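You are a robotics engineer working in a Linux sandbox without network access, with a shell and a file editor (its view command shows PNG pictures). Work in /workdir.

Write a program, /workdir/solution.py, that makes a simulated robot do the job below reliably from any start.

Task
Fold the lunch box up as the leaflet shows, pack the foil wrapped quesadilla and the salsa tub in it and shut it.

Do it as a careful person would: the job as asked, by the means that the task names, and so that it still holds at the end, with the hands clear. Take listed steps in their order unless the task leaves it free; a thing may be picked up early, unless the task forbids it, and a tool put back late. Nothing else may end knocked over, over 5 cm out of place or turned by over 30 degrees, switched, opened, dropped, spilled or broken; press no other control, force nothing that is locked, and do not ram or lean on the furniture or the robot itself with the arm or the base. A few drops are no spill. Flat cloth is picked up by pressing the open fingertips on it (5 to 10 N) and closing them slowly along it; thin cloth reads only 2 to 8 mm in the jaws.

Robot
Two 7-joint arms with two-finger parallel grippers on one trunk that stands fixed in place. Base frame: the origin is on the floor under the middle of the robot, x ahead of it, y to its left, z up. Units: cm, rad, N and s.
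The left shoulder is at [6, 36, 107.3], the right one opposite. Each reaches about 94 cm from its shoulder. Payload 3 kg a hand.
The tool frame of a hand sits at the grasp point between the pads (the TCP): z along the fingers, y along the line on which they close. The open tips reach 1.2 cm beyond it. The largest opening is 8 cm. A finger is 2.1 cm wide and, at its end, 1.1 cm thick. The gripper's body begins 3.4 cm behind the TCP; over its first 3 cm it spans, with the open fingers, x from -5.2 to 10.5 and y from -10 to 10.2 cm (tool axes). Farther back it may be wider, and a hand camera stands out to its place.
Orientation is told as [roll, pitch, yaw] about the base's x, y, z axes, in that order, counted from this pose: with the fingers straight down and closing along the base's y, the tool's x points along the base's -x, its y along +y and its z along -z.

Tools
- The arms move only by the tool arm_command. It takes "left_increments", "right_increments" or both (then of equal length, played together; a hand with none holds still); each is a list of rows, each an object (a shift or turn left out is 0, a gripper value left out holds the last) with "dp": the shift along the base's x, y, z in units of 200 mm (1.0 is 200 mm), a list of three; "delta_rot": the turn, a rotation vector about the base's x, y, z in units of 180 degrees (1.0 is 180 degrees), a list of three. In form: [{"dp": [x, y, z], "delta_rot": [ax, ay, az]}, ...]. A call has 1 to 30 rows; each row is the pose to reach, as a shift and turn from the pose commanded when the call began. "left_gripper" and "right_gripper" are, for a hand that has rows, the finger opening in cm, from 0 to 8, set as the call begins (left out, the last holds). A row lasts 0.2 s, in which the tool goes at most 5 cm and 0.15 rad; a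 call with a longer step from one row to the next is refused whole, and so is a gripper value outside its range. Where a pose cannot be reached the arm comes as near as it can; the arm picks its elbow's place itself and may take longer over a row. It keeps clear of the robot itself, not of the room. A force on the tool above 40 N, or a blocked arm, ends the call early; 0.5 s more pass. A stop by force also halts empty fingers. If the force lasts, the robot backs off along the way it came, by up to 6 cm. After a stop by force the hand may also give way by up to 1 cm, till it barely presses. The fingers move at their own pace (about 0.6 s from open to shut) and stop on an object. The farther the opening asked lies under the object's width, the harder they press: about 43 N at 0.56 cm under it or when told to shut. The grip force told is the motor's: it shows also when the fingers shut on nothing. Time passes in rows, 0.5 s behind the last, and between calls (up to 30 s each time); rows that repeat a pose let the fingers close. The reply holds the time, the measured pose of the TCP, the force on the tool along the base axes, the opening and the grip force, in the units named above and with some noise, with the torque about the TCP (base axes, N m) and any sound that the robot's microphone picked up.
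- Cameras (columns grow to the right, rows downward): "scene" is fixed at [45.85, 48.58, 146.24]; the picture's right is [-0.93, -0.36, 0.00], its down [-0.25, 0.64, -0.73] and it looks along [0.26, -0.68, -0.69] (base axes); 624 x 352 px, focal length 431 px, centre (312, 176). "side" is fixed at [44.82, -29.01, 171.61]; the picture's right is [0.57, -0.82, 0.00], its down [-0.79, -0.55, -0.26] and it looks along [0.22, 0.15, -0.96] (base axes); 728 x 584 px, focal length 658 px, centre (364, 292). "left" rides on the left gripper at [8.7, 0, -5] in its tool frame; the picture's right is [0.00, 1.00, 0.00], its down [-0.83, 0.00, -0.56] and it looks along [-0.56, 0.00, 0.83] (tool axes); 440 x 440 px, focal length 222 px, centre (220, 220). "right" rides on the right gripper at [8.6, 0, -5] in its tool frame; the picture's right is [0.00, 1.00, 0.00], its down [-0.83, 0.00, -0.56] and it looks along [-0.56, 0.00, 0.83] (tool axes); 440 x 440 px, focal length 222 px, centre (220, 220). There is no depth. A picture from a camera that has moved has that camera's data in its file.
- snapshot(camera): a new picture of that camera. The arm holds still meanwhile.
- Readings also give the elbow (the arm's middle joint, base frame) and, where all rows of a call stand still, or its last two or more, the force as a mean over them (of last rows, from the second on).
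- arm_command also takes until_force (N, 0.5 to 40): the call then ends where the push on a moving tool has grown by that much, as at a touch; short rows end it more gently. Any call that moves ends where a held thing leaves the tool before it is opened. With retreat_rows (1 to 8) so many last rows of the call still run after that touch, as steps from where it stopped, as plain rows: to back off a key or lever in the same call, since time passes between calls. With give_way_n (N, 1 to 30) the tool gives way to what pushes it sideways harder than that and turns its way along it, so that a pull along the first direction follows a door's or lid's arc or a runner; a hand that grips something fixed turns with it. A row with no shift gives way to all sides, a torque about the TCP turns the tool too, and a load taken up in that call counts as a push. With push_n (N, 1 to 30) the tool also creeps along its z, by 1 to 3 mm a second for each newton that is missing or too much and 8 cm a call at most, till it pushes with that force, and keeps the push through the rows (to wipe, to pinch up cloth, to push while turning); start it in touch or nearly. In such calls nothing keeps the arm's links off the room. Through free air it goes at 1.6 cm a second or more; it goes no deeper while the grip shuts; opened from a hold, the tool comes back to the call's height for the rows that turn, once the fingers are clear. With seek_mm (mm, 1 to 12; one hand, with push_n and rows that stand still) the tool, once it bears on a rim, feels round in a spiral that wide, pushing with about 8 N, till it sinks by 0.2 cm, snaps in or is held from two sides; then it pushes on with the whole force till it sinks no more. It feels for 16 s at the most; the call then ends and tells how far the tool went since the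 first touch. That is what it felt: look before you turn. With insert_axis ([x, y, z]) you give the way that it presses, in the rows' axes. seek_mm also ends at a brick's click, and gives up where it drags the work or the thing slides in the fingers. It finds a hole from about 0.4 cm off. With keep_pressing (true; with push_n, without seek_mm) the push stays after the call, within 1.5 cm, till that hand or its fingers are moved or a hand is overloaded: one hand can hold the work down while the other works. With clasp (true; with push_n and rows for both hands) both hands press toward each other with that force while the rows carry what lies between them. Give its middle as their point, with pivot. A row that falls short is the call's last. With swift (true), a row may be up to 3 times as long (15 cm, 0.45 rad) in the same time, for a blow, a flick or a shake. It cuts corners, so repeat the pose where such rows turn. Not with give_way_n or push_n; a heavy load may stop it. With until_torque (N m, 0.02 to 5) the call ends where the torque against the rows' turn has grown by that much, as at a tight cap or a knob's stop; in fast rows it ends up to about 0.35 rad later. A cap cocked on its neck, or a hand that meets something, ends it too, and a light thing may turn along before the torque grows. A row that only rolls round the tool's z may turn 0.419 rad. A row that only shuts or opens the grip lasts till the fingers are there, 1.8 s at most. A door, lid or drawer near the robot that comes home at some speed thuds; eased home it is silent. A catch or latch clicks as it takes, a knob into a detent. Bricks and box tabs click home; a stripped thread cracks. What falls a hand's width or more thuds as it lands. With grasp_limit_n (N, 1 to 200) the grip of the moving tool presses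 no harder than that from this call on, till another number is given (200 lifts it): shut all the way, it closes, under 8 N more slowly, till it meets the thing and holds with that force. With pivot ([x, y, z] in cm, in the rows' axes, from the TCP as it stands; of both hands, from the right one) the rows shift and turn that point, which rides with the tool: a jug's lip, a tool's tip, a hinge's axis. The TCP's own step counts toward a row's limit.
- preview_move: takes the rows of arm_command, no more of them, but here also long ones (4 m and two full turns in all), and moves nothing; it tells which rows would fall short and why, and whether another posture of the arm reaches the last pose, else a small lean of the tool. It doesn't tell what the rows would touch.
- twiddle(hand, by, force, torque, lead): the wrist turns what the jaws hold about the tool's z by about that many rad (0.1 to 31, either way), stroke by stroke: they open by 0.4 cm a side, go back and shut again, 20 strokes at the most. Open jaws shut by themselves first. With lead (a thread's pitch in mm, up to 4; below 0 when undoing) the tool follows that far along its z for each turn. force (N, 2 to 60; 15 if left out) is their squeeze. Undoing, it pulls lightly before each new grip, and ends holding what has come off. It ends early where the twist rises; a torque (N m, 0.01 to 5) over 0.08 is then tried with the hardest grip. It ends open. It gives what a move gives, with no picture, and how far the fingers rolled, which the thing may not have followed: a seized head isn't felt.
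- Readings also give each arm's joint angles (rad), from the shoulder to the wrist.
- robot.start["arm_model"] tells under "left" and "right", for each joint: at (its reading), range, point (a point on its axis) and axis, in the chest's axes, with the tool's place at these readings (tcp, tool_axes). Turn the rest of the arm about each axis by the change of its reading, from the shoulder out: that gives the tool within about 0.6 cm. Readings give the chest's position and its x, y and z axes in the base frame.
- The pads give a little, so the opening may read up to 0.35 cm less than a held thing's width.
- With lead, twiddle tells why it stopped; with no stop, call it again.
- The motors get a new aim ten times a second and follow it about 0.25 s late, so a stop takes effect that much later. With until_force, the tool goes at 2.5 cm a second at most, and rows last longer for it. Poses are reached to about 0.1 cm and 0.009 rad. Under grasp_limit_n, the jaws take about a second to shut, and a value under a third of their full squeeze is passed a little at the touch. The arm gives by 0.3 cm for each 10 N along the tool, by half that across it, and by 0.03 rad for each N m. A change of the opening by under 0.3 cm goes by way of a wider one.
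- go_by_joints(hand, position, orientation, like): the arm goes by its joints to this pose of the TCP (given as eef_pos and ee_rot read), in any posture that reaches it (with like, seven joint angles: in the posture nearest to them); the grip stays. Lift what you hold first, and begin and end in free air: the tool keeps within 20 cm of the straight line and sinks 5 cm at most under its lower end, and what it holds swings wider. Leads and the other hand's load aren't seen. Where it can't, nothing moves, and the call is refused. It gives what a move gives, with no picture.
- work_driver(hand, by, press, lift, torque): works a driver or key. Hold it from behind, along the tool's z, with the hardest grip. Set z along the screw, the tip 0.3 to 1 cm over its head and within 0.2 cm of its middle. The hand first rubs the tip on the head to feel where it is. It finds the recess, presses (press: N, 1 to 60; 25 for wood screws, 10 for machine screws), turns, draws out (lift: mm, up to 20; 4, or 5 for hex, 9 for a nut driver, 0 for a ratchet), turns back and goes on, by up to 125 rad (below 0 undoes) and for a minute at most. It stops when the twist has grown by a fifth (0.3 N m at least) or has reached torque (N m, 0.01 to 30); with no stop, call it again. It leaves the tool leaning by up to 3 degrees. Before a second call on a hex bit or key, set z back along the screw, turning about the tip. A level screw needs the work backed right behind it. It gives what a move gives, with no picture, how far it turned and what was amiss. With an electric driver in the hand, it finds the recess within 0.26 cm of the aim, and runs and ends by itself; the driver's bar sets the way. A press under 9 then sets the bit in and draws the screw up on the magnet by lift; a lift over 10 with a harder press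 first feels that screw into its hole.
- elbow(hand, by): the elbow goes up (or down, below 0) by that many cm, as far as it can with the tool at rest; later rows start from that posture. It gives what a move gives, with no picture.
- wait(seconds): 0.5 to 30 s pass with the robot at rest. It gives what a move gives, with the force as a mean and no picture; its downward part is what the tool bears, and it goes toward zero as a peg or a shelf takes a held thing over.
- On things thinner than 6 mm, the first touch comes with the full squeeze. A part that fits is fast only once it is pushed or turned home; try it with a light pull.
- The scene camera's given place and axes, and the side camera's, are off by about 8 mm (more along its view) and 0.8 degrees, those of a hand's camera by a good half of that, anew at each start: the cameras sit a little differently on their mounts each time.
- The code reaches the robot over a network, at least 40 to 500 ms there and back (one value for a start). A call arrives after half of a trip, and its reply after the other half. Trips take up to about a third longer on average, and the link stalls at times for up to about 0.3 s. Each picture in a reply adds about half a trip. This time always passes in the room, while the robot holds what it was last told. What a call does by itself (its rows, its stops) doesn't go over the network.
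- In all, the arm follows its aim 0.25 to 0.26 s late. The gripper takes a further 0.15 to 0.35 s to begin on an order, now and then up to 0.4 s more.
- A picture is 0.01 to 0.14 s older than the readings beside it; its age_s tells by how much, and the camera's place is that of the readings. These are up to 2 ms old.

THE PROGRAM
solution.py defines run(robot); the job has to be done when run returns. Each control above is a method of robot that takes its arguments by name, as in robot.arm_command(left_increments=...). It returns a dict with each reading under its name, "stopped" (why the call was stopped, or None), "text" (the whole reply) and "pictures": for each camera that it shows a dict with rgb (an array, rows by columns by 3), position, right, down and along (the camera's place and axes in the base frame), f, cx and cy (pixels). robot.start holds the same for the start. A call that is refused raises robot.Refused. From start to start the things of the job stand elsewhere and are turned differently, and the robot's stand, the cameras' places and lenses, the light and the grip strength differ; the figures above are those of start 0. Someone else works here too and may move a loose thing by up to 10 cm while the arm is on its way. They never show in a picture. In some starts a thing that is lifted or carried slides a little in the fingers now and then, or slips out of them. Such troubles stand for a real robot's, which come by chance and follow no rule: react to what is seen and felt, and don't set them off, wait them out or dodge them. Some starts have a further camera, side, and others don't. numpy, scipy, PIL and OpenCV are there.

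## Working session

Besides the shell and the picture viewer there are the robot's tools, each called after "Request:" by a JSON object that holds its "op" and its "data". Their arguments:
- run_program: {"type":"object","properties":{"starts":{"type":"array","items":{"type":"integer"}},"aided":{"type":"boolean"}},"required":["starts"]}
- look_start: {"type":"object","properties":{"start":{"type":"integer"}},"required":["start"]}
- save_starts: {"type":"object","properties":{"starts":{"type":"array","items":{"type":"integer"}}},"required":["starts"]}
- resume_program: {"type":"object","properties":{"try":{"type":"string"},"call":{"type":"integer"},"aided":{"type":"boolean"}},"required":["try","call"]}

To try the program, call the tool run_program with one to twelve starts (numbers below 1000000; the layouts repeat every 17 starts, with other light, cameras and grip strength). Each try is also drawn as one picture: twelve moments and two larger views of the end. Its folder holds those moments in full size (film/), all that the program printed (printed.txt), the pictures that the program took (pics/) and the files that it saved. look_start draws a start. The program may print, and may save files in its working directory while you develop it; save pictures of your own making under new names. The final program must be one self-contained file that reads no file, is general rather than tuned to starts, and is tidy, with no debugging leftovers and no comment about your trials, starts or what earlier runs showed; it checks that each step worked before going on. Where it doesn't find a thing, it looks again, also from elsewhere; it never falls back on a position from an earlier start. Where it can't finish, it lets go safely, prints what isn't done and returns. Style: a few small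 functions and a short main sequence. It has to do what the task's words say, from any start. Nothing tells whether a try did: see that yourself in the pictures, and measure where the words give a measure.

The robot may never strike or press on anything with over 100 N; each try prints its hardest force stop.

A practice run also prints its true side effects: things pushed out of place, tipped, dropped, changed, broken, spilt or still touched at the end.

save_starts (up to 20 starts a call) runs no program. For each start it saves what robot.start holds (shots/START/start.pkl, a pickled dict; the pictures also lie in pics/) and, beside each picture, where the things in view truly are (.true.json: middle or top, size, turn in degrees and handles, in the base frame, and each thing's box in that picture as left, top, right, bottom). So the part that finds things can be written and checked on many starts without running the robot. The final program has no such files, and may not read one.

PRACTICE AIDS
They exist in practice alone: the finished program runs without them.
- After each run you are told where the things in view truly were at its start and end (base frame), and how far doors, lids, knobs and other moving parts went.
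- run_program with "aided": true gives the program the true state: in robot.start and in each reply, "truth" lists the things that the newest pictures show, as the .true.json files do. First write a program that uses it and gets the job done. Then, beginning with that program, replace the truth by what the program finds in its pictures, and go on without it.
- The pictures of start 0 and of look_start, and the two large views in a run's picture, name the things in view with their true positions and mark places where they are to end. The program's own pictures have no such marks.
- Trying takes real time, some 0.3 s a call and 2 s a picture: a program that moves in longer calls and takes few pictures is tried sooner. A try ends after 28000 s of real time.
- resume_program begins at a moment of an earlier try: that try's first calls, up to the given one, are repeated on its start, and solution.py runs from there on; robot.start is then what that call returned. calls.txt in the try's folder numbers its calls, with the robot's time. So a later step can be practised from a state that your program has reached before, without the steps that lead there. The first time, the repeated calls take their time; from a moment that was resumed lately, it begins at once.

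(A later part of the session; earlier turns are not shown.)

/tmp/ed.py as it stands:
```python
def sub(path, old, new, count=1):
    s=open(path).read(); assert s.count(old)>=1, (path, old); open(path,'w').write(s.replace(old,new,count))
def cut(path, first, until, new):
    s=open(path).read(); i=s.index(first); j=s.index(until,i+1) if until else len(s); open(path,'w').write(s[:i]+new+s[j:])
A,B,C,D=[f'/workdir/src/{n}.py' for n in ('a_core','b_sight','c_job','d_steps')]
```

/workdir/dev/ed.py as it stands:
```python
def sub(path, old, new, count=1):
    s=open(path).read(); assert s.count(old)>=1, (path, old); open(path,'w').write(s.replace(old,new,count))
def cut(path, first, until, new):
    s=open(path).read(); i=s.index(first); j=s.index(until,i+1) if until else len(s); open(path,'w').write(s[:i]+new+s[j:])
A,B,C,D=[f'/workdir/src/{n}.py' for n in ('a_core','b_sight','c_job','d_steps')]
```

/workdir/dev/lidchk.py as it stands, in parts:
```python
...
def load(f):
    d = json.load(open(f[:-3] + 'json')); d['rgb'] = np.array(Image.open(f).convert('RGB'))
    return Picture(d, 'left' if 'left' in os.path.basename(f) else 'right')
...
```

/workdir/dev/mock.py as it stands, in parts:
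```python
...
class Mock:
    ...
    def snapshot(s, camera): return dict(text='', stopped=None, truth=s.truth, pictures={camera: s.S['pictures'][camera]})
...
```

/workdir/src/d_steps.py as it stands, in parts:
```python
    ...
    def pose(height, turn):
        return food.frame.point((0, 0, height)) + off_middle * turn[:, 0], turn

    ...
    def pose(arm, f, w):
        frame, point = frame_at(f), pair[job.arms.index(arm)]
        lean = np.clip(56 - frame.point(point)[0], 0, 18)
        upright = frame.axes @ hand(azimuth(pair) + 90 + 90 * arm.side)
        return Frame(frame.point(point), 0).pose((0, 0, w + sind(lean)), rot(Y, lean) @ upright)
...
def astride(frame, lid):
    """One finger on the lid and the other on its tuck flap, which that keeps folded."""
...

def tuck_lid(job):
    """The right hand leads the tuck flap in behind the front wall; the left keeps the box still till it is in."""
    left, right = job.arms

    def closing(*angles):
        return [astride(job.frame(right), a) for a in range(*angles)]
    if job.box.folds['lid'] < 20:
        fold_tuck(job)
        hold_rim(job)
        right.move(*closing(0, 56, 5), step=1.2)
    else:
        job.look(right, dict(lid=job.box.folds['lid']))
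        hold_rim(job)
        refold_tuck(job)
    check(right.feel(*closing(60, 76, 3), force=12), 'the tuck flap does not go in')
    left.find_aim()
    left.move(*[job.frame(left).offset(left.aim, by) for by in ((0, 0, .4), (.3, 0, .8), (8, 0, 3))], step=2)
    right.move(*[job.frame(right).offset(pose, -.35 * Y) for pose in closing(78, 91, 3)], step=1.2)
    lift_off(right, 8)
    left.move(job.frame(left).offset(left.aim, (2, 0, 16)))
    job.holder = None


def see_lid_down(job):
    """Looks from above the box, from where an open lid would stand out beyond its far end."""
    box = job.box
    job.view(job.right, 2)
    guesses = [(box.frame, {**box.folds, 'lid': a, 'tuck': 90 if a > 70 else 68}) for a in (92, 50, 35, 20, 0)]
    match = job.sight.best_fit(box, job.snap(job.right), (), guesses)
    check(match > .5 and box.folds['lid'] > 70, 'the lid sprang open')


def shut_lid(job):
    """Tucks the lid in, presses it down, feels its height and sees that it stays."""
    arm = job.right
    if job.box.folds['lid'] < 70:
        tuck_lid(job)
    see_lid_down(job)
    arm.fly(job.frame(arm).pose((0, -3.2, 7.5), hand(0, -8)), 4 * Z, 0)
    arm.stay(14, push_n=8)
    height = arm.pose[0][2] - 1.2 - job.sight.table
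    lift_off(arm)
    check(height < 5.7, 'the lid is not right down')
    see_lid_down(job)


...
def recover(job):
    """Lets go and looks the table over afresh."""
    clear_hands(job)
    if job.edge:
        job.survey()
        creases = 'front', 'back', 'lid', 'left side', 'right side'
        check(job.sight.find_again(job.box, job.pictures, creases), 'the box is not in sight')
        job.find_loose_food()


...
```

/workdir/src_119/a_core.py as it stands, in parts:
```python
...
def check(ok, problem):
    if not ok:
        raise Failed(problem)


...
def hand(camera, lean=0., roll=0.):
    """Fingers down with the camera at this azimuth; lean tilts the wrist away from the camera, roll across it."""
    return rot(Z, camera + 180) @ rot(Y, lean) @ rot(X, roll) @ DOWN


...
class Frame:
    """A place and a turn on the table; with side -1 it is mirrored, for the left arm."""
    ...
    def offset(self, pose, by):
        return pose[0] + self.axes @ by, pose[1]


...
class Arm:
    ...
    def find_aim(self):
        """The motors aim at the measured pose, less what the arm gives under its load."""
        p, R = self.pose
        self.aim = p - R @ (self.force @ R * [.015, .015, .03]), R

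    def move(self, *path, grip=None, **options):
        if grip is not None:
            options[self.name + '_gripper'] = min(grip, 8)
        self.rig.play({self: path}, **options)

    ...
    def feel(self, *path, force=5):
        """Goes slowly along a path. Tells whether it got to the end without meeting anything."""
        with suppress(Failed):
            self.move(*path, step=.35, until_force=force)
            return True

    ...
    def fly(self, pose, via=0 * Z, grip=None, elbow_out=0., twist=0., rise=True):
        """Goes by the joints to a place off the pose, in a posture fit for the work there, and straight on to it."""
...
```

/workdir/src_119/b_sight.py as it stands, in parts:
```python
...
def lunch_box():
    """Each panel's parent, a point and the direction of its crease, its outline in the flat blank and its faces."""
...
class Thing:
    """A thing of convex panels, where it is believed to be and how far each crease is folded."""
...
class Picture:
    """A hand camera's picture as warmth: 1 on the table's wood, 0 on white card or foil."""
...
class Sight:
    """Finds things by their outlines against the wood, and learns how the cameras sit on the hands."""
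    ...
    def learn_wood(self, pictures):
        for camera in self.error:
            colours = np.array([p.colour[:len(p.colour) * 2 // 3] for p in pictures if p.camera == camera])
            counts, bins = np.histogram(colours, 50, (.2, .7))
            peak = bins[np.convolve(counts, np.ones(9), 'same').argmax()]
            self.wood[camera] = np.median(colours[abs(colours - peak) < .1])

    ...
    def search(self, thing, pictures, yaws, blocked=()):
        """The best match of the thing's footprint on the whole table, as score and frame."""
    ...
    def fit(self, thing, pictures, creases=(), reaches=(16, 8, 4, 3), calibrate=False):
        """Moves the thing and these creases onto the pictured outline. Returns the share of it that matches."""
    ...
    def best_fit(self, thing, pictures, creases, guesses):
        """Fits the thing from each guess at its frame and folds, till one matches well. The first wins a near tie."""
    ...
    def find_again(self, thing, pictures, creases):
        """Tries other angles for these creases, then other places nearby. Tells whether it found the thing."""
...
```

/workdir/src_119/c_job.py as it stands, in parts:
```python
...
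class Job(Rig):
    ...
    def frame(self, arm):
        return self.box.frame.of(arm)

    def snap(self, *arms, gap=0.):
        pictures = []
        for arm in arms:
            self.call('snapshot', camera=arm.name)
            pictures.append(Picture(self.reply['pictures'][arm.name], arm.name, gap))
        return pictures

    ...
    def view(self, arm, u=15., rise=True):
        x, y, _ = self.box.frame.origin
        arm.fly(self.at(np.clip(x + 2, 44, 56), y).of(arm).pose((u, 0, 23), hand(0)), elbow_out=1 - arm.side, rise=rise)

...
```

```bash
cd /workdir && cat runs/120_start137/pics/495_right.json; sed -n '1,/^class Sight/p' src/b_sight.py; ls dev | head -80; cat mkd.sh mk2.sh
```

```text
{"position": [49.91, -27.41, 103.19], "right": [-1.0, -0.0018, 0.0008], "down": [-0.001, 0.8245, 0.5658], "along": [-0.0016, 0.5658, -0.8245], "f": 222.3, "cx": 220.0, "cy": 220.0, "age_s": 0.039}

# ---------------------------------------------------------------- shapes

def mirrored(half):
    return half + [(-u, v) for u, v in half[::-1]]


def rectangle(x0, x1, y0, y1):
    return np.array([(x0, y0), (x1, y0), (x1, y1), (x0, y1)])


def lunch_box():
    """Each panel's parent, a point and the direction of its crease, its outline in the flat blank and its faces."""
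    panels = {
        'floor': (None, (0, 0), X, mirrored([(8.33, -5.27), (8.33, 5.27)])),
        'front': ('floor', (0, -5.27), -X, mirrored([(8, -10.25), (8, -5.27)])),
        'back': ('floor', (0, 5.27), X, mirrored([(8, 5.27), (8, 10.33)])),
        'lid': ('back', (0, 10.33), X, mirrored([(7.2, 10.33), (7.2, 20.5)])),
        'tuck': ('lid', (0, 20.5), X, mirrored([(6.7, 20.5), (6.7, 23.2), (6.1, 24.45), (4.8, 25)]))}
    ear = [(8, 5.55), (12.5, 5.55), (12.87, 5.95), (12.87, 8.55), (10.4, 10.05), (8, 10.2)]
    wing = [(7.2, 10.55), (8.65, 10.95), (10.1, 12.65), (11.4, 15), (11.4, 18.55), (7.2, 19.9)]
    for side, k in (('left ', -1), ('right ', 1)):
        for name, parent, crease, outline in (
                ('side', 'floor', 8.33, [(8.33, -5.4), (13.43, -5.4), (13.43, 5.4), (8.33, 5.4)]),
                ('rim', side + 'side', 13.43, [(13.43, -5.05), (14.11, -5.05), (14.11, 5.05), (13.43, 5.05)]),
                ('inner', side + 'rim', 14.11, [(14.11, -5.05), (19.15, -4.7), (19.15, 4.7), (14.11, 5.05)]),
                ('front ear', 'front', 8, [(u, -v) for u, v in ear]),
                ('back ear', 'back', 8, ear),
                ('wing', 'lid', 7.2, wing)):
            panels[side + name] = (parent, (k * crease, 0), -k * Y, [(k * u, v) for u, v in outline])
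    return {name: (*panel, (0, .3)) for name, panel in panels.items()}


def lying(outline, faces):
    return {'floor': (None, (0, 0), X, outline, faces)}


class Thing:
    """A thing of convex panels, where it is believed to be and how far each crease is folded."""

    def __init__(self, name, panels, frame=None):
        self.name, self.panels, self.frame = name, panels, frame
        self.folds, self.height = dict.fromkeys(panels, 0.), panels['floor'][-1][1]

    def corners(self, frame, folds):
        """For each panel, the corners of its two faces."""
        placed, result = {None: (frame.origin, frame.axes)}, []
        for name, (parent, crease, axis, outline, faces) in self.panels.items():
            (p, R), turn, pivot = placed[parent], rot(axis, folds[name]), np.array([*crease, .15])
            p, R = placed[name] = p + R @ (pivot - turn @ pivot), R @ turn
            result.append(p + np.array([[(u, v, w) for u, v in outline] for w in faces]) @ R.T)
        return result

    @property
    def outline(self):
        return self.corners(self.frame, self.folds)[0][0]


TUB = lying([(2.1 * cosd(a), 2.1 * sind(a)) for a in range(0, 360, 20)], (1.7, 2))
QUESADILLA = lying([(4.4 * cosd(a), 4.6 * sind(a) - 2.3) for a in range(0, 181, 20)], (1.3, 1.7))


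# ---------------------------------------------------------------- sight

class Picture:
    """A hand camera's picture as warmth: 1 on the table's wood, 0 on white card or foil."""

    def __init__(self, data, camera, gap=0.):
        self.camera, self.gap, self.place, self.focal = camera, gap, np.array(data['position']), data['f']
        self.axes = np.array([data['right'], data['down'], data['along']])
        self.centre = np.array([data['cx'], data['cy']]) - .5
        red, green, blue = cv2.split(np.log(cv2.GaussianBlur(np.float32(data['rgb']), (0, 0), .7) + 6))
        self.colour, self.shade = red - blue, (red + green + blue) / 3

    def pixels(self, points, error):
        """Projects points; error is the camera's shift and small turn on its mount."""
        seen = (points - self.place) @ self.axes.T
        seen = seen + error[:3] + np.cross(np.radians(error[3:]), seen)
        return self.centre + self.focal * seen[..., :2] / np.maximum(seen[..., 2:], .1)

    def warmth(self, pixels, wood):
        """NaN outside the picture and where the hand's own fingers may be."""
        x, y = np.float32(np.moveaxis(pixels, -1, 0))
        colour = cv2.remap(self.colour, x, y, cv2.INTER_LINEAR)
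        aside = abs(x - self.centre[0])
        lowest = self.centre[1] + self.focal * np.where(aside < .043 * self.gap * self.focal, .75, .3)
        inside = (aside < self.centre[0] - 1) & (y > 1) & (y < lowest)
        return np.where(inside, 1 + (colour - wood) / .4, np.nan)


def like_wood(warmth):
    return 1.5 - 2.5 * abs(warmth - 1)


class Sight:
cl.sh
clk.py
common.py
drag.py
e1.py
e10.py
e11.py
e12.py
e13.py
e14.py
e15.py
e16.py
e17.py
e18.py
e19.py
e2.py
e20.py
e21.py
e22.py
e23.py
e24.py
e25.py
e3.py
e4.py
e5.py
e6.py
e7.py
e8.py
e9.py
ears.py
ed.py
ev.py
food.py
food2.py
food3.py
food4.py
handview.py
inbox.py
inside.py
kin.py
lib.py
lidchk.py
m1.py
m2.py
mock.py
model.py
off.py
outline.py
q.py
rec.py
s1.py
s2.py
s3.py
s4.py
s5.py
s6.py
s7.py
show.py
t1.py
t10.py
t11.py
t12.py
t13.py
t14.py
t15.py
t16.py
t17.py
t18.py
t19.py
t2.py
t20.py
t3.py
t4.py
t5.py
t6.py
t7.py
t8.py
t9.py
v.py
v1.py
#!/bin/bash
cd /workdir; ./mk2.sh src/a_core.py src/b_sight.py src/c_job.py src/d_steps.py src/probe.py "$@"
#!/bin/bash
cd /workdir; cat "$@" > solution.py; python3 -m py_compile solution.py
```

```bash
cd /workdir && cat > dev/r137.py <<'E'
import json,sys,glob,time
from PIL import Image
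exec(''.join(open(f'/workdir/src/{n}.py').read() for n in ('a_core','b_sight','c_job','d_steps')))
np.set_printoptions(precision=2,suppress=True)
d='/workdir/runs/120_start137/pics/'
def P(k):
    j=json.load(open(d+k+'.json')); j['rgb']=np.array(Image.open(d+k+'.png').convert('RGB')); return Picture(j,k.split('_')[1])
first=[P(k) for k in '006_left 007_right 009_left 010_right 013_left 014_right 016_left 017_right'.split()]
S=Sight(); box=Thing('b',lunch_box()); S.learn_wood(first)
box.frame=Frame((59.1,-9.8,74),-133); print(S.fit(box,first,calibrate=True), box.frame.origin, box.frame.yaw)
for s in('left','right'): box.folds.update({f'{s} {p}':90 for p in('side','rim','inner','front ear','back ear')})
box.folds.update(front=88,back=88,lid=0)
box.frame=Frame((48.5,-5,74),-88)
for k in('397_left','439_left','461_left','469_left'):
    print(k,round(S.fit(box,[P(k)],['lid']),2),box.frame.origin,round(box.frame.yaw,1),round(box.folds['lid']))
box.folds.update({'left wing':103,'right wing':103,'lid':0})
print('495',round(S.fit(box,[P('495_right')],['lid']),2),box.frame.origin,round(box.frame.yaw,1),round(box.folds['lid']))
box.folds['tuck']=68; F0,f0=box.frame,dict(box.folds)
import pickle; pickle.dump((S.error,S.wood,F0.origin,F0.yaw,f0),open('/tmp/s137.pkl','wb'))
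pics=[P(k) for k in '531_left 532_right 534_left 535_right 537_left 538_right 540_left 541_right'.split()]
for cr in (('lid',),('front','back','lid','left side','right side')):
    box.frame,box.folds=F0,dict(f0); t=time.time()
    print(cr,S.find_again(box,pics,cr),box.frame.origin,round(box.frame.yaw),{c:round(box.folds[c]) for c in cr},round(time.time()-t))
for a in (0,20,35,50,60,75,85,92):
  for tuck in (68,90):
    box.frame,box.folds=F0,{**f0,'lid':a,'tuck':tuck}
    print(a,tuck,round(S.fit(box,pics,['lid']),2),box.frame.origin,round(box.frame.yaw),round(box.folds['lid']))
E
(OMP_NUM_THREADS=1 python3 dev/r137.py > /tmp/r137.txt 2>&1 &) ; cat > solution.py <<'E'
def run(robot):
    r = robot.start
    print(r.get('text'))
    for t in r.get('truth') or []:
        print(t['name'], t['centre'], t.get('yaw'), t.get('now'))
    for c in ('right', 'left', 'side', 'scene'):
        try:
            r = robot.snapshot(camera=c)
            print(c, [(t['name'], t['centre'], t.get('yaw'), t.get('now')) for t in r.get('truth') or []])
        except Exception as e:
            print(e)
E
```

```text
(no output)
```

Request:
{"op": "resume_program", "data": {"try": "120_start137", "call": 458, "aided": true}}

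```text
start 137: the program crashed; ended at 728 s after 0 calls; force stops 0; side effects: lunch lid is still touched; lunch flap is still touched; lunch left dust is still touched; lunch left roll is still touched; picture: runs/121_start137/film.png
truly, at the start (base frame, cm): lunch box middle [59.1, -9.8, 74.1], turned -133.0 degrees; foil wrapped quesadilla middle [65.5, -37.3, 74.8], turned 148.0 degrees; lunch box inside top [59.4, -10.1, 74.3], turned -133.0 degrees; salsa tub middle [50.9, -36.2, 75.0], turned 120.0 degrees; lunch box front wall middle [53.5, -4.5, 74.1], turned to 0.0 degrees (shut 90.0, open 0.0); lunch box left front ear middle [60.6, 2.9, 74.1], turned to -0.0 degrees (shut 90.0, open 0.0); lunch box left outer wall middle [66.6, -1.9, 74.1], turned to -0.0 degrees (shut 90.0, open 0.0); lunch box left wall top middle [68.6, 0.2, 74.1], turned to 0.0 degrees (shut 90.0, open 0.0); lunch box left inner wall middle [70.5, 2.3, 74.1], turned to 0.0 degrees (shut 90.0, open 0.0); lunch box right front ear middle [46.5, -12.1, 74.1], turned to -0.0 degrees (shut 90.0, open 0.0); lunch box back wall middle [64.8, -15.2, 74.1], turned to -0.0 degrees (shut 90.0, open 0.0); lunch box left back ear middle [71.7, -7.6, 74.1], turned to 0.0 degrees (shut 90.0, open 0.0); lunch box right outer wall middle [51.7, -17.8, 74.1], turned to -0.0 degrees (shut 90.0, open 0.0); lunch box right wall top middle [49.7, -19.9, 74.1], turned to 0.0 degrees (shut 90.0, open 0.0); lunch box right back ear middle [57.7, -22.6, 74.1], turned to 0.0 degrees (shut 90.0, open 0.0); lunch box right inner wall middle [47.8, -21.9, 74.1], turned to 0.0 degrees (shut 90.0, open 0.0)
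truly, at the end (base frame, cm): lunch box middle [48.3, -4.1, 74.1], turned -89.0 degrees; foil wrapped quesadilla middle [48.4, -6.3, 75.1], turned -178.0 degrees; lunch box inside top [48.7, -4.1, 74.3], turned -89.0 degrees; salsa tub middle [47.7, -1.5, 75.3], turned 123.0 degrees; lunch box left wall top middle [48.1, 3.9, 79.2], turned to 95.2 degrees (shut 90.0, open 0.0); lunch box tuck flap middle [43.8, -4.2, 80.9], turned to 103.3 degrees (shut 90.0, open 0.0); lunch box left lid wing middle [48.0, 2.4, 79.6], turned to 112.0 degrees (shut 90.0, open 0.0); lunch box left front ear middle [45.0, 3.9, 76.7], turned to 89.4 degrees (shut 90.0, open 0.0); lunch box lid middle [48.9, -4.1, 81.2], turned to 68.6 degrees (shut 90.0, open 0.0); lunch box left outer wall middle [48.1, 4.3, 76.7], turned to 89.5 degrees (shut 90.0, open 0.0); lunch box left inner wall middle [48.1, 3.6, 76.7], turned to 85.3 degrees (shut 90.0, open 0.0); lunch box left back ear middle [51.1, 4.0, 76.6], turned to 89.4 degrees (shut 90.0, open 0.0); lunch box right lid wing middle [48.2, -10.9, 79.5], turned to 103.3 degrees (shut 90.0, open 0.0); lunch box front wall middle [42.9, -4.2, 76.7], turned to 86.8 degrees (shut 90.0, open 0.0); lunch box right wall top middle [48.5, -12.1, 79.2], turned to 90.6 degrees (shut 90.0, open 0.0); lunch box right front ear middle [45.3, -12.2, 76.7], turned to 89.4 degrees (shut 90.0, open 0.0)
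truly, parts that move: lunch box front wall turns from 90 (shut) to 0 (open) degrees: 0 at the start, 0 to 101.5 on the way, 86.8 at the end; lunch box left front ear turns from 90 (shut) to 0 (open) degrees: -0 at the start, -0.2 to 165.1 on the way, 89.4 at the end; lunch box left outer wall turns from 90 (shut) to 0 (open) degrees: -0 at the start, -0.1 to 90.5 on the way, 89.5 at the end; lunch box left wall top turns from 90 (shut) to 0 (open) degrees: 0 at the start, -0.3 to 99 on the way, 95.2 at the end; lunch box left inner wall turns from 90 (shut) to 0 (open) degrees: 0 at the start, 0 to 102 on the way, 85.3 at the end; lunch box right front ear turns from 90 (shut) to 0 (open) degrees: -0 at the start, -0 to 163.1 on the way, 89.4 at the end; lunch box back wall turns from 90 (shut) to 0 (open) degrees: -0 at the start, -0 to 137.3 on the way, 86.5 at the end; lunch box left back ear turns from 90 (shut) to 0 (open) degrees: 0 at the start, -2.6 to 158.4 on the way, 89.4 at the end
time_s: 728.0
left_eef_pos: [45.85, 4.41, 80.47]
left_ee_rot: [-0.028, 1.412, 1.574]
left_contact_force: [-4.6, 2.3, 24.3]
left_still pressing with: 22
left_wrist_torque: [-0.25, 0.12, 0.07]
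left_finger_gap: 2.56
left_grasp_force: 0.7
left_joint angles: [0.426, 0.607, -0.101, 2.36, 1.922, 1.403, 0.185]
left_elbow: [28.76, 26.62, 128.45]
right_eef_pos: [45.24, -5.82, 82.82]
right_ee_rot: [-0.216, -0.138, 1.643]
right_contact_force: [-4.1, -0.9, 3.4]
right_wrist_torque: [-0.06, -0.06, -0.04]
right_finger_gap: 3.59
right_grasp_force: 1.4
right_joint angles: [0.836, 0.3, -0.12, 2.553, 0.304, 0.037, -1.204]
right_elbow: [18.13, -23.88, 134.98]
right joints allow a turn about the tool's z of: [4.014, -3.491]
chest position: [-0.05, -0.01, 107.3]
chest axes: [[1.0, 0.0, 0.0006], [0.0, 1.0, 0.0], [-0.0006, 0.0, 1.0]]
stopped in row 8 (right hand): the force on the tool changed by as much as was asked; the commanded pose now lies on the row's line, as far along as the tool got
lunch box [48.3, -4.1, 74.1] -89.0 None
foil wrapped quesadilla [48.4, -6.3, 75.1] -178.0 None
Traceback (most recent call last):
  File "solution.py", line 5, in run
    print(t['name'], t['centre'], t.get('yaw'), t.get('now'))
                     ~^^^^^^^^^^
KeyError: 'centre'
```

```bash
cd /workdir && cp final_120.py solution.py; cat /tmp/r137.txt
```

```text
0.977796754910333 [59.15 -9.79 74.  ] -133.2415663449905
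397_left 0.12 [48.52 -3.   74.  ] -89.3 5
439_left 0.79 [47.57 -3.88 74.  ] -90.8 1
461_left 0.91 [47.89 -3.85 74.  ] -90.2 1
469_left 0.89 [47.93 -3.81 74.  ] -89.9 1
495 0.95 [48.49 -4.44 74.  ] -88.0 1
('lid',) True [48.28 -4.2  74.  ] -89 {'lid': 80} 5
('front', 'back', 'lid', 'left side', 'right side') True [48.52 -4.17 74.  ] -90 {'front': 90, 'back': 94, 'lid': 18, 'left side': 89, 'right side': 89} 21
0 68 0.71 [48.35 -4.17 74.  ] -89 16
0 90 0.72 [48.35 -4.18 74.  ] -89 15
20 68 0.78 [48.33 -4.18 74.  ] -89 27
20 90 0.78 [48.3  -4.17 74.  ] -89 33
35 68 0.77 [48.29 -4.18 74.  ] -89 25
35 90 0.79 [48.31 -4.17 74.  ] -89 33
50 68 0.74 [48.29 -4.18 74.  ] -89 44
50 90 0.87 [48.3  -4.19 74.  ] -89 75
60 68 0.78 [48.28 -4.2  74.  ] -89 80
60 90 0.87 [48.3  -4.19 74.  ] -89 75
75 68 0.78 [48.28 -4.2  74.  ] -89 80
75 90 0.87 [48.3  -4.19 74.  ] -89 75
85 68 0.78 [48.28 -4.2  74.  ] -89 80
85 90 0.87 [48.3  -4.19 74.  ] -89 75
92 68 0.84 [48.32 -4.2  74.  ] -89 114
92 90 0.84 [48.32 -4.2  74.  ] -89 125
```

```bash
cd /workdir && cp -r src src_120 && python3 - <<'E'
exec(open('/workdir/dev/ed.py').read())
sub(D,"""    check(right.feel(*closing(60, 76, 3), force=12), 'the tuck flap does not go in')
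    left.find_aim()
    left.move(*[job.frame(left).offset(left.aim, by) for by in ((0, 0, .4), (.3, 0, .8), (8, 0, 3))], step=2)
""","""    blocked = not right.feel(*closing(60, 76, 3), force=12)
    if blocked:
        right.move(astride(job.frame(right), 62))
    left.find_aim()
    left.move(*[job.frame(left).offset(left.aim, by) for by in ((0, 0, .4), (.3, 0, .8), (8, 0, 3))], step=2)
    check(not blocked or right.feel(*closing(66, 76, 3), force=12), 'the tuck flap does not go in')
""")
sub(D,'''    """The right hand leads the tuck flap in behind the front wall; the left keeps the box still till it is in."""''',
'''    """The right hand leads the tuck flap in behind the front wall; the left keeps the box still till it is in.

    If the lid meets something, that may be the left fingertips, so it is tried again without them.
    """''')
cut(D,'def see_lid_down','def shut_lid','''def find_lid(job, pictures, angles):
    """Takes the one of these angles of the lid that fits best, and returns how well. A tucked flap is square."""
    box = job.box
    guesses = [(box.frame, {**box.folds, 'lid': a, 'tuck': 90 if a > 70 else 68}) for a in angles]
    return job.sight.best_fit(box, pictures, (), guesses)


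def see_lid_down(job):
    """Looks from above the box, from where an open lid would stand out beyond its far end."""
    job.view(job.right, 2)
    match = find_lid(job, job.snap(job.right), (92, 50, 35, 20, 0))
    check(match > .5 and job.box.folds['lid'] > 70, 'the lid sprang open')


''')
sub(D,"""        tuck_lid(job)
    see_lid_down(job)
    arm.fly(job.frame(arm).pose((0, -3.2, 7.5), hand(0, -8)), 4 * Z, 0)
""","""        tuck_lid(job)
        see_lid_down(job)
    arm.fly(job.frame(arm).pose((0, -3.2, 7.5), hand(0, -8)), 4 * Z, 0)
""")
sub(D,"""        creases = 'front', 'back', 'lid', 'left side', 'right side'
        check(job.sight.find_again(job.box, job.pictures, creases), 'the box is not in sight')
""","""        creases = ['lid'] if job.box.folds['left inner'] else ['front', 'back', 'lid', 'left side', 'right side']
        check(job.sight.find_again(job.box, job.pictures, creases), 'the box is not in sight')
        if job.box.folds['tuck']:
            find_lid(job, job.pictures, (75, 92, 60, 48, 36, 24, 12, 0))
""")
E
ls runs/11[678]_start109/fit*lunc.pkl runs/10[5-9]_start109/fit*lunc.pkl 2>/dev/null | tail -30; grep -h "FIT recover" runs/1[01][0-9]_start109/log.txt | head -20; grep -l "FIT recover" runs/*/log.txt | tail -30 | tr '\n' ' '
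cat > dev/r138.py <<'E'
import json,sys,glob,time,pickle,re
from PIL import Image
exec(''.join(open(f'/workdir/src/{n}.py').read() for n in ('a_core','b_sight','c_job','d_steps')))
np.set_printoptions(precision=2,suppress=True)
class J: pass
def trial(tag,S,box,pics):
    job=J(); job.box,job.sight=box,S
    ok=S.find_again(box,pics,['lid']); a=round(box.folds['lid'])
    m=find_lid(job,pics,(75,92,60,48,36,24,12,0)) if box.folds['tuck'] else 0
    print(tag,ok,a,'->',box.folds['lid'],round(m,2),box.frame.origin,round(box.frame.yaw),flush=True)
if sys.argv[1]=='137':
    d='/workdir/runs/120_start137/pics/'
    def P(k):
        j=json.load(open(k[:-4]+'.json')); j['rgb']=np.array(Image.open(k).convert('RGB')); return Picture(j,k[:-4].split('_')[-1])
    fs=[f for f in sorted(glob.glob(d+'*.png')) if int(f.split('/')[-1][:3])>=531]
    S=Sight(); box=Thing('b',lunch_box()); S.error,S.wood,o,yaw,f0=pickle.load(open('/tmp/s137.pkl','rb'))
    for i in (0,8):
        box.frame,box.folds=Frame(o,yaw),dict(f0); trial('137',S,box,[P(f) for f in fs[i:i+8]])
else:
    run=sys.argv[1]; log=open(run+'/log.txt').read().split('\n'); n=0
    for l in log:
        m=re.match(r'\[(\d+)\]',l)
        if m: n=int(m[1])
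        if 'FIT recover' in l:
            pr=pickle.load(open(f'{run}/fit{n:03d}_lunc.pkl','rb'))
            if not pr['folds']['left inner']: continue
            looks=[f for f in sorted(glob.glob(run+'/look*.pkl')) if int(f[-7:-4])<=n][-8:]
            pics=[(lambda k:Picture(k['picture'],k['camera']))(pickle.load(open(f,'rb'))) for f in looks]
            S=Sight(); S.error,S.wood,S.table=pr['error'],pr['wood'],pr['table']; box=Thing('b',lunch_box())
            box.frame,box.folds=Frame(pr['frame'][:3],pr['frame'][3]),dict(pr['folds'])
            trial(f"{run[-14:]} {n} tuck {pr['folds']['tuck']} "+re.search(r'lid \S+',l)[0],S,box,pics)
E
nproc; export OMP_NUM_THREADS=1 OPENBLAS_NUM_THREADS=1; (echo 137; grep -l "FIT recover" runs/*/log.txt | xargs -n1 dirname | sort -t/ -k2 -n | tail -14) | timeout 100 xargs -P 6 -n1 python3 dev/r138.py 2>&1 | tail -40
```

```text
runs/106_start109/fit178_lunc.pkl
runs/106_start109/fit180_lunc.pkl
runs/106_start109/fit193_lunc.pkl
runs/106_start109/fit199_lunc.pkl
runs/106_start109/fit212_lunc.pkl
runs/106_start109/fit220_lunc.pkl
runs/106_start109/fit222_lunc.pkl
runs/106_start109/fit234_lunc.pkl
runs/106_start109/fit260_lunc.pkl
runs/106_start109/fit271_lunc.pkl
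runs/106_start109/fit289_lunc.pkl
runs/106_start109/fit302_lunc.pkl
runs/106_start109/fit304_lunc.pkl
runs/106_start109/fit329_lunc.pkl
runs/106_start109/fit340_lunc.pkl
runs/106_start109/fit357_lunc.pkl
runs/106_start109/fit378_lunc.pkl
runs/106_start109/fit386_lunc.pkl
runs/106_start109/fit410_lunc.pkl
runs/108_start109/fit410_lunc.pkl
runs/109_start109/fit410_lunc.pkl
runs/116_start109/fit410_lunc.pkl
runs/116_start109/fit454_lunc.pkl
runs/116_start109/fit456_lunc.pkl
runs/117_start109/fit410_lunc.pkl
runs/117_start109/fit454_lunc.pkl
runs/117_start109/fit456_lunc.pkl
runs/118_start109/fit410_lunc.pkl
runs/118_start109/fit454_lunc.pkl
runs/118_start109/fit456_lunc.pkl
   FIT recover lunch box True [-0.05  0.13  0.  ] 0 front 91/87 back 94/92 lid 30/33 left side 90/89 right side 89/89
   FIT recover lunch box True [-0.09  0.05  0.  ] 0 front 88/87 back 91/91 lid 25/25 left side 90/89 right side 89/89
   FIT recover lunch box True [-0.02  0.04  0.  ] 0 front 88/86 back 87/87 lid 49/51 left side 89/89 right side 89/89
   FIT recover lunch box True [-0.1   0.05  0.  ] 0 front 90/86 back 92/91 lid 39/40 left side 90/89 right side 89/89
   FIT recover lunch box True [-0.02  0.06  0.  ] 0 front 90/86 back 92/91 lid 46/49 left side 90/89 right side 89/89
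   FIT recover lunch box True [-0.03  0.27  0.  ] 0 front 90/87 back 93/90 lid 31/35 left side 90/89 right side 90/89
   FIT recover lunch box True [-0.02  0.15  0.  ] 0 front 90/87 back 94/90 lid 30/35 left side 90/89 right side 90/89
   FIT recover lunch box True [-0.02  0.16  0.  ] 0 front 91/87 back 94/91 lid 30/33 left side 90/90 right side 90/89
runs/094_start36/log.txt runs/094_start41/log.txt runs/094_start44/log.txt runs/094_start46/log.txt runs/094_start48/log.txt runs/097_start41/log.txt runs/097_start53/log.txt runs/097_start58/log.txt runs/097_start66/log.txt runs/098_start44/log.txt runs/098_start79/log.txt runs/098_start80/log.txt runs/099_start82/log.txt runs/100_start82/log.txt runs/101_start82/log.txt runs/102_start82/log.txt runs/103_start82/log.txt runs/104_start83/log.txt runs/104_start86/log.txt runs/104_start87/log.txt runs/104_start89/log.txt runs/104_start90/log.txt runs/104_start91/log.txt runs/104_start94/log.txt runs/104_start95/log.txt runs/104_start96/log.txt runs/113_start109/log.txt runs/116_start109/log.txt runs/117_start109/log.txt runs/118_start109/log.txt 2
    trial(f"{run[-14:]} {n} tuck {pr['folds']['tuck']} "+re.search(r'lid \S+',l)[0],S,box,pics)
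                                                         ~~~~~~~~~~~~~~~~~~~~~~~^^^
TypeError: 'NoneType' object is not subscriptable
ns/104_start89 475 tuck 90 lid 81/84 True 119 -> 92 0.9 [49.23 -5.39 73.98] -88
ns/104_start87 469 tuck 90 lid 83/87 True 83 -> 92 0.95 [49.27 -5.32 73.97] -87
ns/104_start86 482 tuck 90 lid 81/83 True 128 -> 92 0.89 [49.41 -5.52 74.  ] -87
ns/104_start89 508 tuck 90 lid 81/84 True 82 -> 75 0.88 [49.33 -5.37 73.98] -88
ns/104_start87 502 tuck 90 lid 84/87 True 83 -> 75 0.87 [49.24 -5.3  73.97] -87
ns/104_start86 515 tuck 90 lid 82/83 True 81 -> 75 0.88 [49.54 -5.46 74.  ] -88
ns/104_start91 482 tuck 90 lid 81/83 True 118 -> 92 0.92 [49.2  -5.34 73.99] -88
137 True 80 -> 75 0.9 [48.3 -4.2 74. ] -89
ns/104_start94 499 tuck 90 lid 80/83 True 133 -> 92 0.9 [49.39 -5.34 73.99] -88
ns/104_start89 541 tuck 90 lid 81/84 True 81 -> 75 0.88 [49.32 -5.37 73.98] -88
ns/104_start87 535 tuck 90 lid 84/87 True 84 -> 75 0.88 [49.21 -5.3  73.97] -87
ns/104_start91 515 tuck 90 lid 81/83 True 81 -> 75 0.88 [49.26 -5.32 73.99] -88
ns/104_start86 548 tuck 90 lid 82/83 True 82 -> 75 0.88 [49.54 -5.47 74.  ] -88
ns/104_start94 532 tuck 90 lid 80/83 True 81 -> 75 0.9 [49.48 -5.26 73.99] -88
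ns/104_start89 574 tuck 90 lid 81/84 True 81 -> 75 0.89 [49.34 -5.36 73.98] -88
ns/104_start87 568 tuck 90 lid 84/87 True 84 -> 75 0.87 [49.2  -5.28 73.97] -87
ns/104_start86 581 tuck 90 lid 81/83 True 82 -> 75 0.89 [49.57 -5.46 74.  ] -88
ns/104_start91 548 tuck 90 lid 82/83 True 81 -> 75 0.88 [49.3  -5.29 73.99] -88
ns/104_start94 565 tuck 90 lid 80/83 True 80 -> 75 0.91 [49.57 -5.2  73.99] -88
ns/104_start89 607 tuck 90 lid 81/84 True 81 -> 75 0.89 [49.35 -5.29 73.98] -88
ns/104_start86 614 tuck 90 lid 82/83 True 81 -> 75 0.88 [49.59 -5.45 74.  ] -88
ns/104_start87 601 tuck 90 lid 84/87 True 84 -> 75 0.87 [49.23 -5.29 73.97] -87
ns/104_start91 581 tuck 90 lid 82/83 True 82 -> 75 0.88 [49.34 -5.24 73.99] -89
137 True 26 -> 75 0.89 [48.31 -4.19 74.  ] -89
ns/104_start94 598 tuck 90 lid 80/83 True 80 -> 75 0.91 [49.6  -5.17 73.99] -88
ns/104_start91 614 tuck 90 lid 82/83 True 82 -> 75 0.87 [49.34 -5.25 73.99] -88
ns/104_start94 631 tuck 90 lid 80/83 True 80 -> 75 0.91 [49.62 -5.14 73.99] -88
ns/104_start96 468 tuck 90 lid 84/85 True 84 -> 92 0.94 [49.29 -5.37 73.99] -87
ns/104_start96 501 tuck 90 lid 84/85 True 84 -> 75 0.87 [49.31 -5.29 73.99] -87
ns/104_start96 534 tuck 90 lid 84/85 True 84 -> 92 0.96 [49.32 -5.28 73.99] -87
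ns/104_start96 567 tuck 90 lid 84/85 True 84 -> 92 0.96 [49.32 -5.27 73.99] -87
ns/104_start95 504 tuck 90 lid 84/86 True 131 -> 92 0.66 [48.94 -5.08 74.  ] -89
s/116_start109 454 tuck 68 lid 31/35 True 38 -> 36 0.79 [48.72 -4.95 74.  ] -88
s/113_start109 455 tuck 68 lid 30/33 True 38 -> 36 0.8 [48.63 -5.04 74.  ] -88
ns/104_start96 600 tuck 90 lid 84/85 True 84 -> 92 0.96 [49.33 -5.21 73.99] -87
s/117_start109 454 tuck 68 lid 30/35 True 38 -> 36 0.77 [48.6  -4.97 74.  ] -88
s/118_start109 454 tuck 68 lid 30/33 True 38 -> 36 0.77 [48.54 -4.87 74.  ] -88
```

```bash
cd /workdir && ./mk2.sh src/a_core.py src/b_sight.py src/c_job.py src/d_steps.py; cp solution.py final_122.py; diff final_120.py final_122.py; awk 'length>120' solution.py; python3 -m pyflakes solution.py 2>&1 | head -5; timeout 60 python3 dev/m2.py 7 15 15 2>&1 | tail -5; cmp solution.py final_122.py
```

```text
1364c1364,1367
<     """The right hand leads the tuck flap in behind the front wall; the left keeps the box still till it is in."""
---
>     """The right hand leads the tuck flap in behind the front wall; the left keeps the box still till it is in.
> 
>     If the lid meets something, that may be the left fingertips, so it is tried again without them.
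>     """
1377c1380,1382
<     check(right.feel(*closing(60, 76, 3), force=12), 'the tuck flap does not go in')
---
>     blocked = not right.feel(*closing(60, 76, 3), force=12)
>     if blocked:
>         right.move(astride(job.frame(right), 62))
1379a1385
>     check(not blocked or right.feel(*closing(66, 76, 3), force=12), 'the tuck flap does not go in')
1385a1392,1398
> def find_lid(job, pictures, angles):
>     """Takes the one of these angles of the lid that fits best, and returns how well. A tucked flap is square."""
>     box = job.box
>     guesses = [(box.frame, {**box.folds, 'lid': a, 'tuck': 90 if a > 70 else 68}) for a in angles]
>     return job.sight.best_fit(box, pictures, (), guesses)
> 
> 
1388d1400
<     box = job.box
1390,1392c1402,1403
<     guesses = [(box.frame, {**box.folds, 'lid': a, 'tuck': 90 if a > 70 else 68}) for a in (92, 50, 35, 20, 0)]
<     match = job.sight.best_fit(box, job.snap(job.right), (), guesses)
<     check(match > .5 and box.folds['lid'] > 70, 'the lid sprang open')
---
>     match = find_lid(job, job.snap(job.right), (92, 50, 35, 20, 0))
>     check(match > .5 and job.box.folds['lid'] > 70, 'the lid sprang open')
1400c1411
<     see_lid_down(job)
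---
>         see_lid_down(job)
1438c1449
<         creases = 'front', 'back', 'lid', 'left side', 'right side'
---
>         creases = ['lid'] if job.box.folds['left inner'] else ['front', 'back', 'lid', 'left side', 'right side']
1439a1451,1452
>         if job.box.folds['tuck']:
>             find_lid(job, job.pictures, (75, 92, 60, 48, 36, 24, 12, 0))
python3.13: No module named pyflakes
    7 lift_off:3<tuck_lid:24 r body/LID=0.1; r body/TF=-1.8;
    7 view:2<see_lid_down:2 r body/TF=-0.4;
    7 shut_lid:6 rJ f-/TF=0.9; rJ body/TF=-1.4; rJ body/LID=0.5; r body/LID=-1.4; r body/TF=-2.5;
    7 lift_off:1<shut_lid:9 r body/LID=-1.4; r body/TF=-2.7;
right end -58 total 407 600
```

Request:
{"op": "run_program", "data": {"starts": [137,138,139,140,141,142,143,144,145,146,147]}}

```text
start 137: the program ran to its end; ended at 748 s after 464 calls; force stops 0; side effects: none; picture: runs/122_start137/film.png
truly, at the start (base frame, cm): lunch box middle [59.1, -9.8, 74.1], turned -133.0 degrees; foil wrapped quesadilla middle [65.5, -37.3, 74.8], turned 148.0 degrees; lunch box inside top [59.4, -10.1, 74.3], turned -133.0 degrees; salsa tub middle [50.9, -36.2, 75.0], turned 120.0 degrees; lunch box front wall middle [53.5, -4.5, 74.1], turned to 0.0 degrees (shut 90.0, open 0.0); lunch box left front ear middle [60.6, 2.9, 74.1], turned to -0.0 degrees (shut 90.0, open 0.0); lunch box left outer wall middle [66.6, -1.9, 74.1], turned to -0.0 degrees (shut 90.0, open 0.0); lunch box left wall top middle [68.6, 0.2, 74.1], turned to 0.0 degrees (shut 90.0, open 0.0); lunch box left inner wall middle [70.5, 2.3, 74.1], turned to 0.0 degrees (shut 90.0, open 0.0); lunch box right front ear middle [46.5, -12.1, 74.1], turned to -0.0 degrees (shut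 90.0, open 0.0); lunch box back wall middle [64.8, -15.2, 74.1], turned to -0.0 degrees (shut 90.0, open 0.0); lunch box left back ear middle [71.7, -7.6, 74.1], turned to 0.0 degrees (shut 90.0, open 0.0); lunch box right outer wall middle [51.7, -17.8, 74.1], turned to -0.0 degrees (shut 90.0, open 0.0); lunch box right wall top middle [49.7, -19.9, 74.1], turned to 0.0 degrees (shut 90.0, open 0.0); lunch box right back ear middle [57.7, -22.6, 74.1], turned to 0.0 degrees (shut 90.0, open 0.0); lunch box right inner wall middle [47.8, -21.9, 74.1], turned to 0.0 degrees (shut 90.0, open 0.0)
truly, at the end (base frame, cm): lunch box middle [49.1, -5.3, 74.1], turned -88.0 degrees; foil wrapped quesadilla middle [49.2, -7.5, 75.1], turned -177.0 degrees; lunch box inside top [49.5, -5.3, 74.3], turned -88.0 degrees; salsa tub middle [48.5, -2.9, 75.3], turned 122.0 degrees; lunch box lid middle [49.2, -5.3, 79.0], turned to 91.2 degrees (shut 90.0, open 0.0); lunch box right wall top middle [49.4, -13.4, 79.2], turned to 91.2 degrees (shut 90.0, open 0.0); lunch box right lid wing middle [49.4, -12.1, 77.2], turned to 103.3 degrees (shut 90.0, open 0.0); lunch box left wall top middle [48.9, 2.7, 79.2], turned to 92.9 degrees (shut 90.0, open 0.0); lunch box back wall middle [54.3, -5.2, 76.7], turned to 91.4 degrees (shut 90.0, open 0.0); lunch box right inner wall middle [49.4, -13.0, 76.7], turned to 88.0 degrees (shut 90.0, open 0.0); lunch box right outer wall middle [49.4, -13.7, 76.7], turned to 89.4 degrees (shut 90.0, open 0.0); lunch box right back ear middle [52.3, -13.3, 76.5], turned to 89.5 degrees (shut 90.0, open 0.0); lunch box tuck flap middle [44.1, -5.5, 76.6], turned to 88.2 degrees (shut 90.0, open 0.0); lunch box front wall middle [43.7, -5.5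, 76.7], turned to 86.3 degrees (shut 90.0, open 0.0); lunch box left lid wing middle [49.0, 1.4, 77.2], turned to 103.3 degrees (shut 90.0, open 0.0); lunch box right front ear middle [46.2, -13.4, 76.7], turned to 89.4 degrees (shut 90.0, open 0.0)
truly, parts that move: lunch box front wall turns from 90 (shut) to 0 (open) degrees: 0 at the start, 0 to 100.5 on the way, 86.3 at the end; lunch box left front ear turns from 90 (shut) to 0 (open) degrees: -0 at the start, -0.3 to 168.2 on the way, 89.4 at the end; lunch box left outer wall turns from 90 (shut) to 0 (open) degrees: -0 at the start, -0 to 90.5 on the way, 89.5 at the end; lunch box left wall top turns from 90 (shut) to 0 (open) degrees: 0 at the start, -0.2 to 99 on the way, 92.9 at the end; lunch box left inner wall turns from 90 (shut) to 0 (open) degrees: 0 at the start, 0 to 105.6 on the way, 86.3 at the end; lunch box right front ear turns from 90 (shut) to 0 (open) degrees: -0 at the start, -0 to 166.9 on the way, 89.4 at the end; lunch box back wall turns from 90 (shut) to 0 (open) degrees: -0 at the start, -0 to 137.8 on the way, 91.4 at the end; lunch box left back ear turns from 90 (shut) to 0 (open) degrees: 0 at the start, -3.2 to 157.6 on the way, 89.5 at the end
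The lunch box is folded, packed and shut.

start 138: the program ran to its end; ended at 734 s after 439 calls; force stops 0; side effects: none; picture: runs/122_start138/film.png
truly, at the start (base frame, cm): lunch box middle [47.2, -6.7, 74.1], turned -146.0 degrees; foil wrapped quesadilla middle [38.5, -27.4, 74.8], turned -10.0 degrees; lunch box inside top [47.4, -7.0, 74.3], turned -146.0 degrees; salsa tub middle [52.3, -42.9, 75.0], turned 6.0 degrees; lunch box left inner wall middle [61.0, 2.5, 74.1], turned to 0.0 degrees (shut 90.0, open 0.0); lunch box left wall top middle [58.6, 0.9, 74.1], turned to 0.0 degrees (shut 90.0, open 0.0); lunch box left outer wall middle [56.2, -0.7, 74.1], turned to -0.0 degrees (shut 90.0, open 0.0); lunch box left back ear middle [59.9, -7.4, 74.1], turned to 0.0 degrees (shut 90.0, open 0.0); lunch box left front ear middle [51.5, 5.4, 74.1], turned to -0.0 degrees (shut 90.0, open 0.0); lunch box left lid wing middle [63.3, -14.7, 74.1], turned to 0.0 degrees (shut 90.0, open 0.0); lunch box leaflet middle [84.2, -16.3, 87.3], turned -98.0 degrees; lunch box back wall middle [51.5, -13.2, 74.1], turned to -0.0 degrees (shut 90.0, open 0.0); lunch box front wall middle [42.9, -0.2, 74.1], turned to 0.0 degrees (shut 90.0, open 0.0); lunch box lid middle [55.7, -19.6, 74.1], turned to -0.0 degrees (shut 90.0, open 0.0); lunch box right lid wing middle [48.2, -24.6, 74.1], turned to 0.0 degrees (shut 90.0, open 0.0); red lid middle [55.6, 26.2, 75.2], turned 90.0 degrees
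truly, at the end (base frame, cm): lunch box middle [48.7, -5.2, 74.1], turned -87.0 degrees; foil wrapped quesadilla middle [48.6, -7.1, 75.1], turned 3.0 degrees; lunch box inside top [49.1, -5.1, 74.3], turned -87.0 degrees; salsa tub middle [47.5, -2.6, 75.3], turned 50.0 degrees; lunch box lid middle [48.7, -5.2, 79.0], turned to 91.1 degrees (shut 90.0, open 0.0); lunch box right wall top middle [49.1, -13.2, 79.3], turned to 88.4 degrees (shut 90.0, open 0.0); lunch box right lid wing middle [49.1, -11.9, 77.2], turned to 103.2 degrees (shut 90.0, open 0.0); lunch box left wall top middle [48.3, 2.9, 79.2], turned to 92.8 degrees (shut 90.0, open 0.0); lunch box back wall middle [53.9, -4.9, 76.7], turned to 91.5 degrees (shut 90.0, open 0.0); lunch box right inner wall middle [49.1, -12.8, 76.8], turned to 90.8 degrees (shut 90.0, open 0.0); lunch box right outer wall middle [49.1, -13.5, 76.7], turned to 89.4 degrees (shut 90.0, open 0.0); lunch box right back ear middle [52.0, -13.0, 76.5], turned to 89.5 degrees (shut 90.0, open 0.0); lunch box tuck flap middle [43.7, -5.4, 76.6], turned to 88.3 degrees (shut 90.0, open 0.0); lunch box right front ear middle [46.0, -13.3, 76.7], turned to 89.4 degrees (shut 90.0, open 0.0); lunch box front wall middle [43.3, -5.4, 76.7], turned to 86.1 degrees (shut 90.0, open 0.0); lunch box left lid wing middle [48.4, 1.6, 77.2], turned to 103.3 degrees (shut 90.0, open 0.0)
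truly, parts that move: lunch box left inner wall turns from 90 (shut) to 0 (open) degrees: 0 at the start, 0 to 110.5 on the way, 86.4 at the end; lunch box left wall top turns from 90 (shut) to 0 (open) degrees: 0 at the start, -0.3 to 98.6 on the way, 92.8 at the end; lunch box left outer wall turns from 90 (shut) to 0 (open) degrees: -0 at the start, -0.1 to 90.5 on the way, 89.5 at the end; lunch box left back ear turns from 90 (shut) to 0 (open) degrees: 0 at the start, -2.9 to 158.5 on the way, 89.5 at the end; lunch box left front ear turns from 90 (shut) to 0 (open) degrees: -0 at the start, -0.3 to 170.6 on the way, 89.4 at the end; lunch box left lid wing turns from 90 (shut) to 0 (open) degrees: 0 at the start, 0 to 172 on the way, 103.3 at the end; lunch box back wall turns from 90 (shut) to 0 (open) degrees: -0 at the start, -0 to 137.6 on the way, 91.5 at the end; lunch box front wall turns from 90 (shut) to 0 (open) degrees: 0 at the start, 0 to 99.8 on the way, 86.1 at the end
The lunch box is folded, packed and shut.

start 139: the program ran to its end; ended at 799 s after 464 calls; force stops 0; side effects: none; picture: runs/122_start139/film.png
truly, at the start (base frame, cm): lunch box middle [56.2, -9.9, 74.1], turned -32.0 degrees; foil wrapped quesadilla middle [47.5, -27.1, 74.8], turned -76.0 degrees; lunch box inside top [56.4, -9.5, 74.3], turned -32.0 degrees; salsa tub middle [55.1, -38.1, 75.0], turned 59.0 degrees; lunch box lid middle [64.4, 3.2, 74.1], turned to -0.0 degrees (shut 90.0, open 0.0); lunch box back wall middle [60.4, -3.2, 74.1], turned to -0.0 degrees (shut 90.0, open 0.0); lunch box right lid wing middle [72.1, -1.5, 74.1], turned to 0.0 degrees (shut 90.0, open 0.0); lunch box right back ear middle [69.0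, -8.9, 74.1], turned to 0.0 degrees (shut 90.0, open 0.0); lunch box tuck flap middle [68.3, 9.4, 74.1], turned to -0.0 degrees (shut 90.0, open 0.0); lunch box left lid wing middle [56.9, 8.1, 74.1], turned to 0.0 degrees (shut 90.0, open 0.0); lunch box right outer wall middle [65.4, -15.7, 74.1], turned to -0.0 degrees (shut 90.0, open 0.0); lunch box left back ear middle [51.6, 2.1, 74.1], turned to 0.0 degrees (shut 90.0, open 0.0); lunch box right wall top middle [67.9, -17.2, 74.1], turned to 0.0 degrees (shut 90.0, open 0.0); lunch box right inner wall middle [70.3, -18.7, 74.1], turned to 0.0 degrees (shut 90.0, open 0.0); lunch box left outer wall middle [47.0, -4.0, 74.1], turned to -0.0 degrees (shut 90.0, open 0.0); lunch box front wall middle [52.1, -16.4, 74.1], turned to 0.0 degrees (shut 90.0, open 0.0)
truly, at the end (base frame, cm): lunch box middle [48.8, -5.5, 74.1], turned -86.0 degrees; foil wrapped quesadilla middle [49.3, -7.6, 75.1], turned 4.0 degrees; lunch box inside top [49.2, -5.5, 74.3], turned -86.0 degrees; salsa tub middle [48.2, -2.9, 75.3], turned 64.0 degrees; lunch box lid middle [49.1, -5.5, 79.0], turned to 93.9 degrees (shut 90.0, open 0.0); lunch box right wall top middle [49.3, -13.5, 79.3], turned to 82.6 degrees (shut 90.0, open 0.0); lunch box right lid wing middle [49.5, -12.2, 77.2], turned to 103.3 degrees (shut 90.0, open 0.0); lunch box left wall top middle [48.3, 2.5, 79.2], turned to 91.9 degrees (shut 90.0, open 0.0); lunch box back wall middle [54.1, -5.2, 76.7], turned to 88.7 degrees (shut 90.0, open 0.0); lunch box right inner wall middle [49.3, -13.1, 76.8], turned to 96.5 degrees (shut 90.0, open 0.0); lunch box right back ear middle [52.3, -13.3, 76.6], turned to 89.4 degrees (shut 90.0, open 0.0); lunch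 box right outer wall middle [49.3, -13.8, 76.7], turned to 89.5 degrees (shut 90.0, open 0.0); lunch box tuck flap middle [43.9, -5.8, 76.6], turned to 85.1 degrees (shut 90.0, open 0.0); lunch box right front ear middle [46.2, -13.7, 76.7], turned to 89.4 degrees (shut 90.0, open 0.0); lunch box left lid wing middle [48.6, 1.3, 77.2], turned to 103.2 degrees (shut 90.0, open 0.0); lunch box front wall middle [43.4, -5.8, 76.7], turned to 86.4 degrees (shut 90.0, open 0.0)
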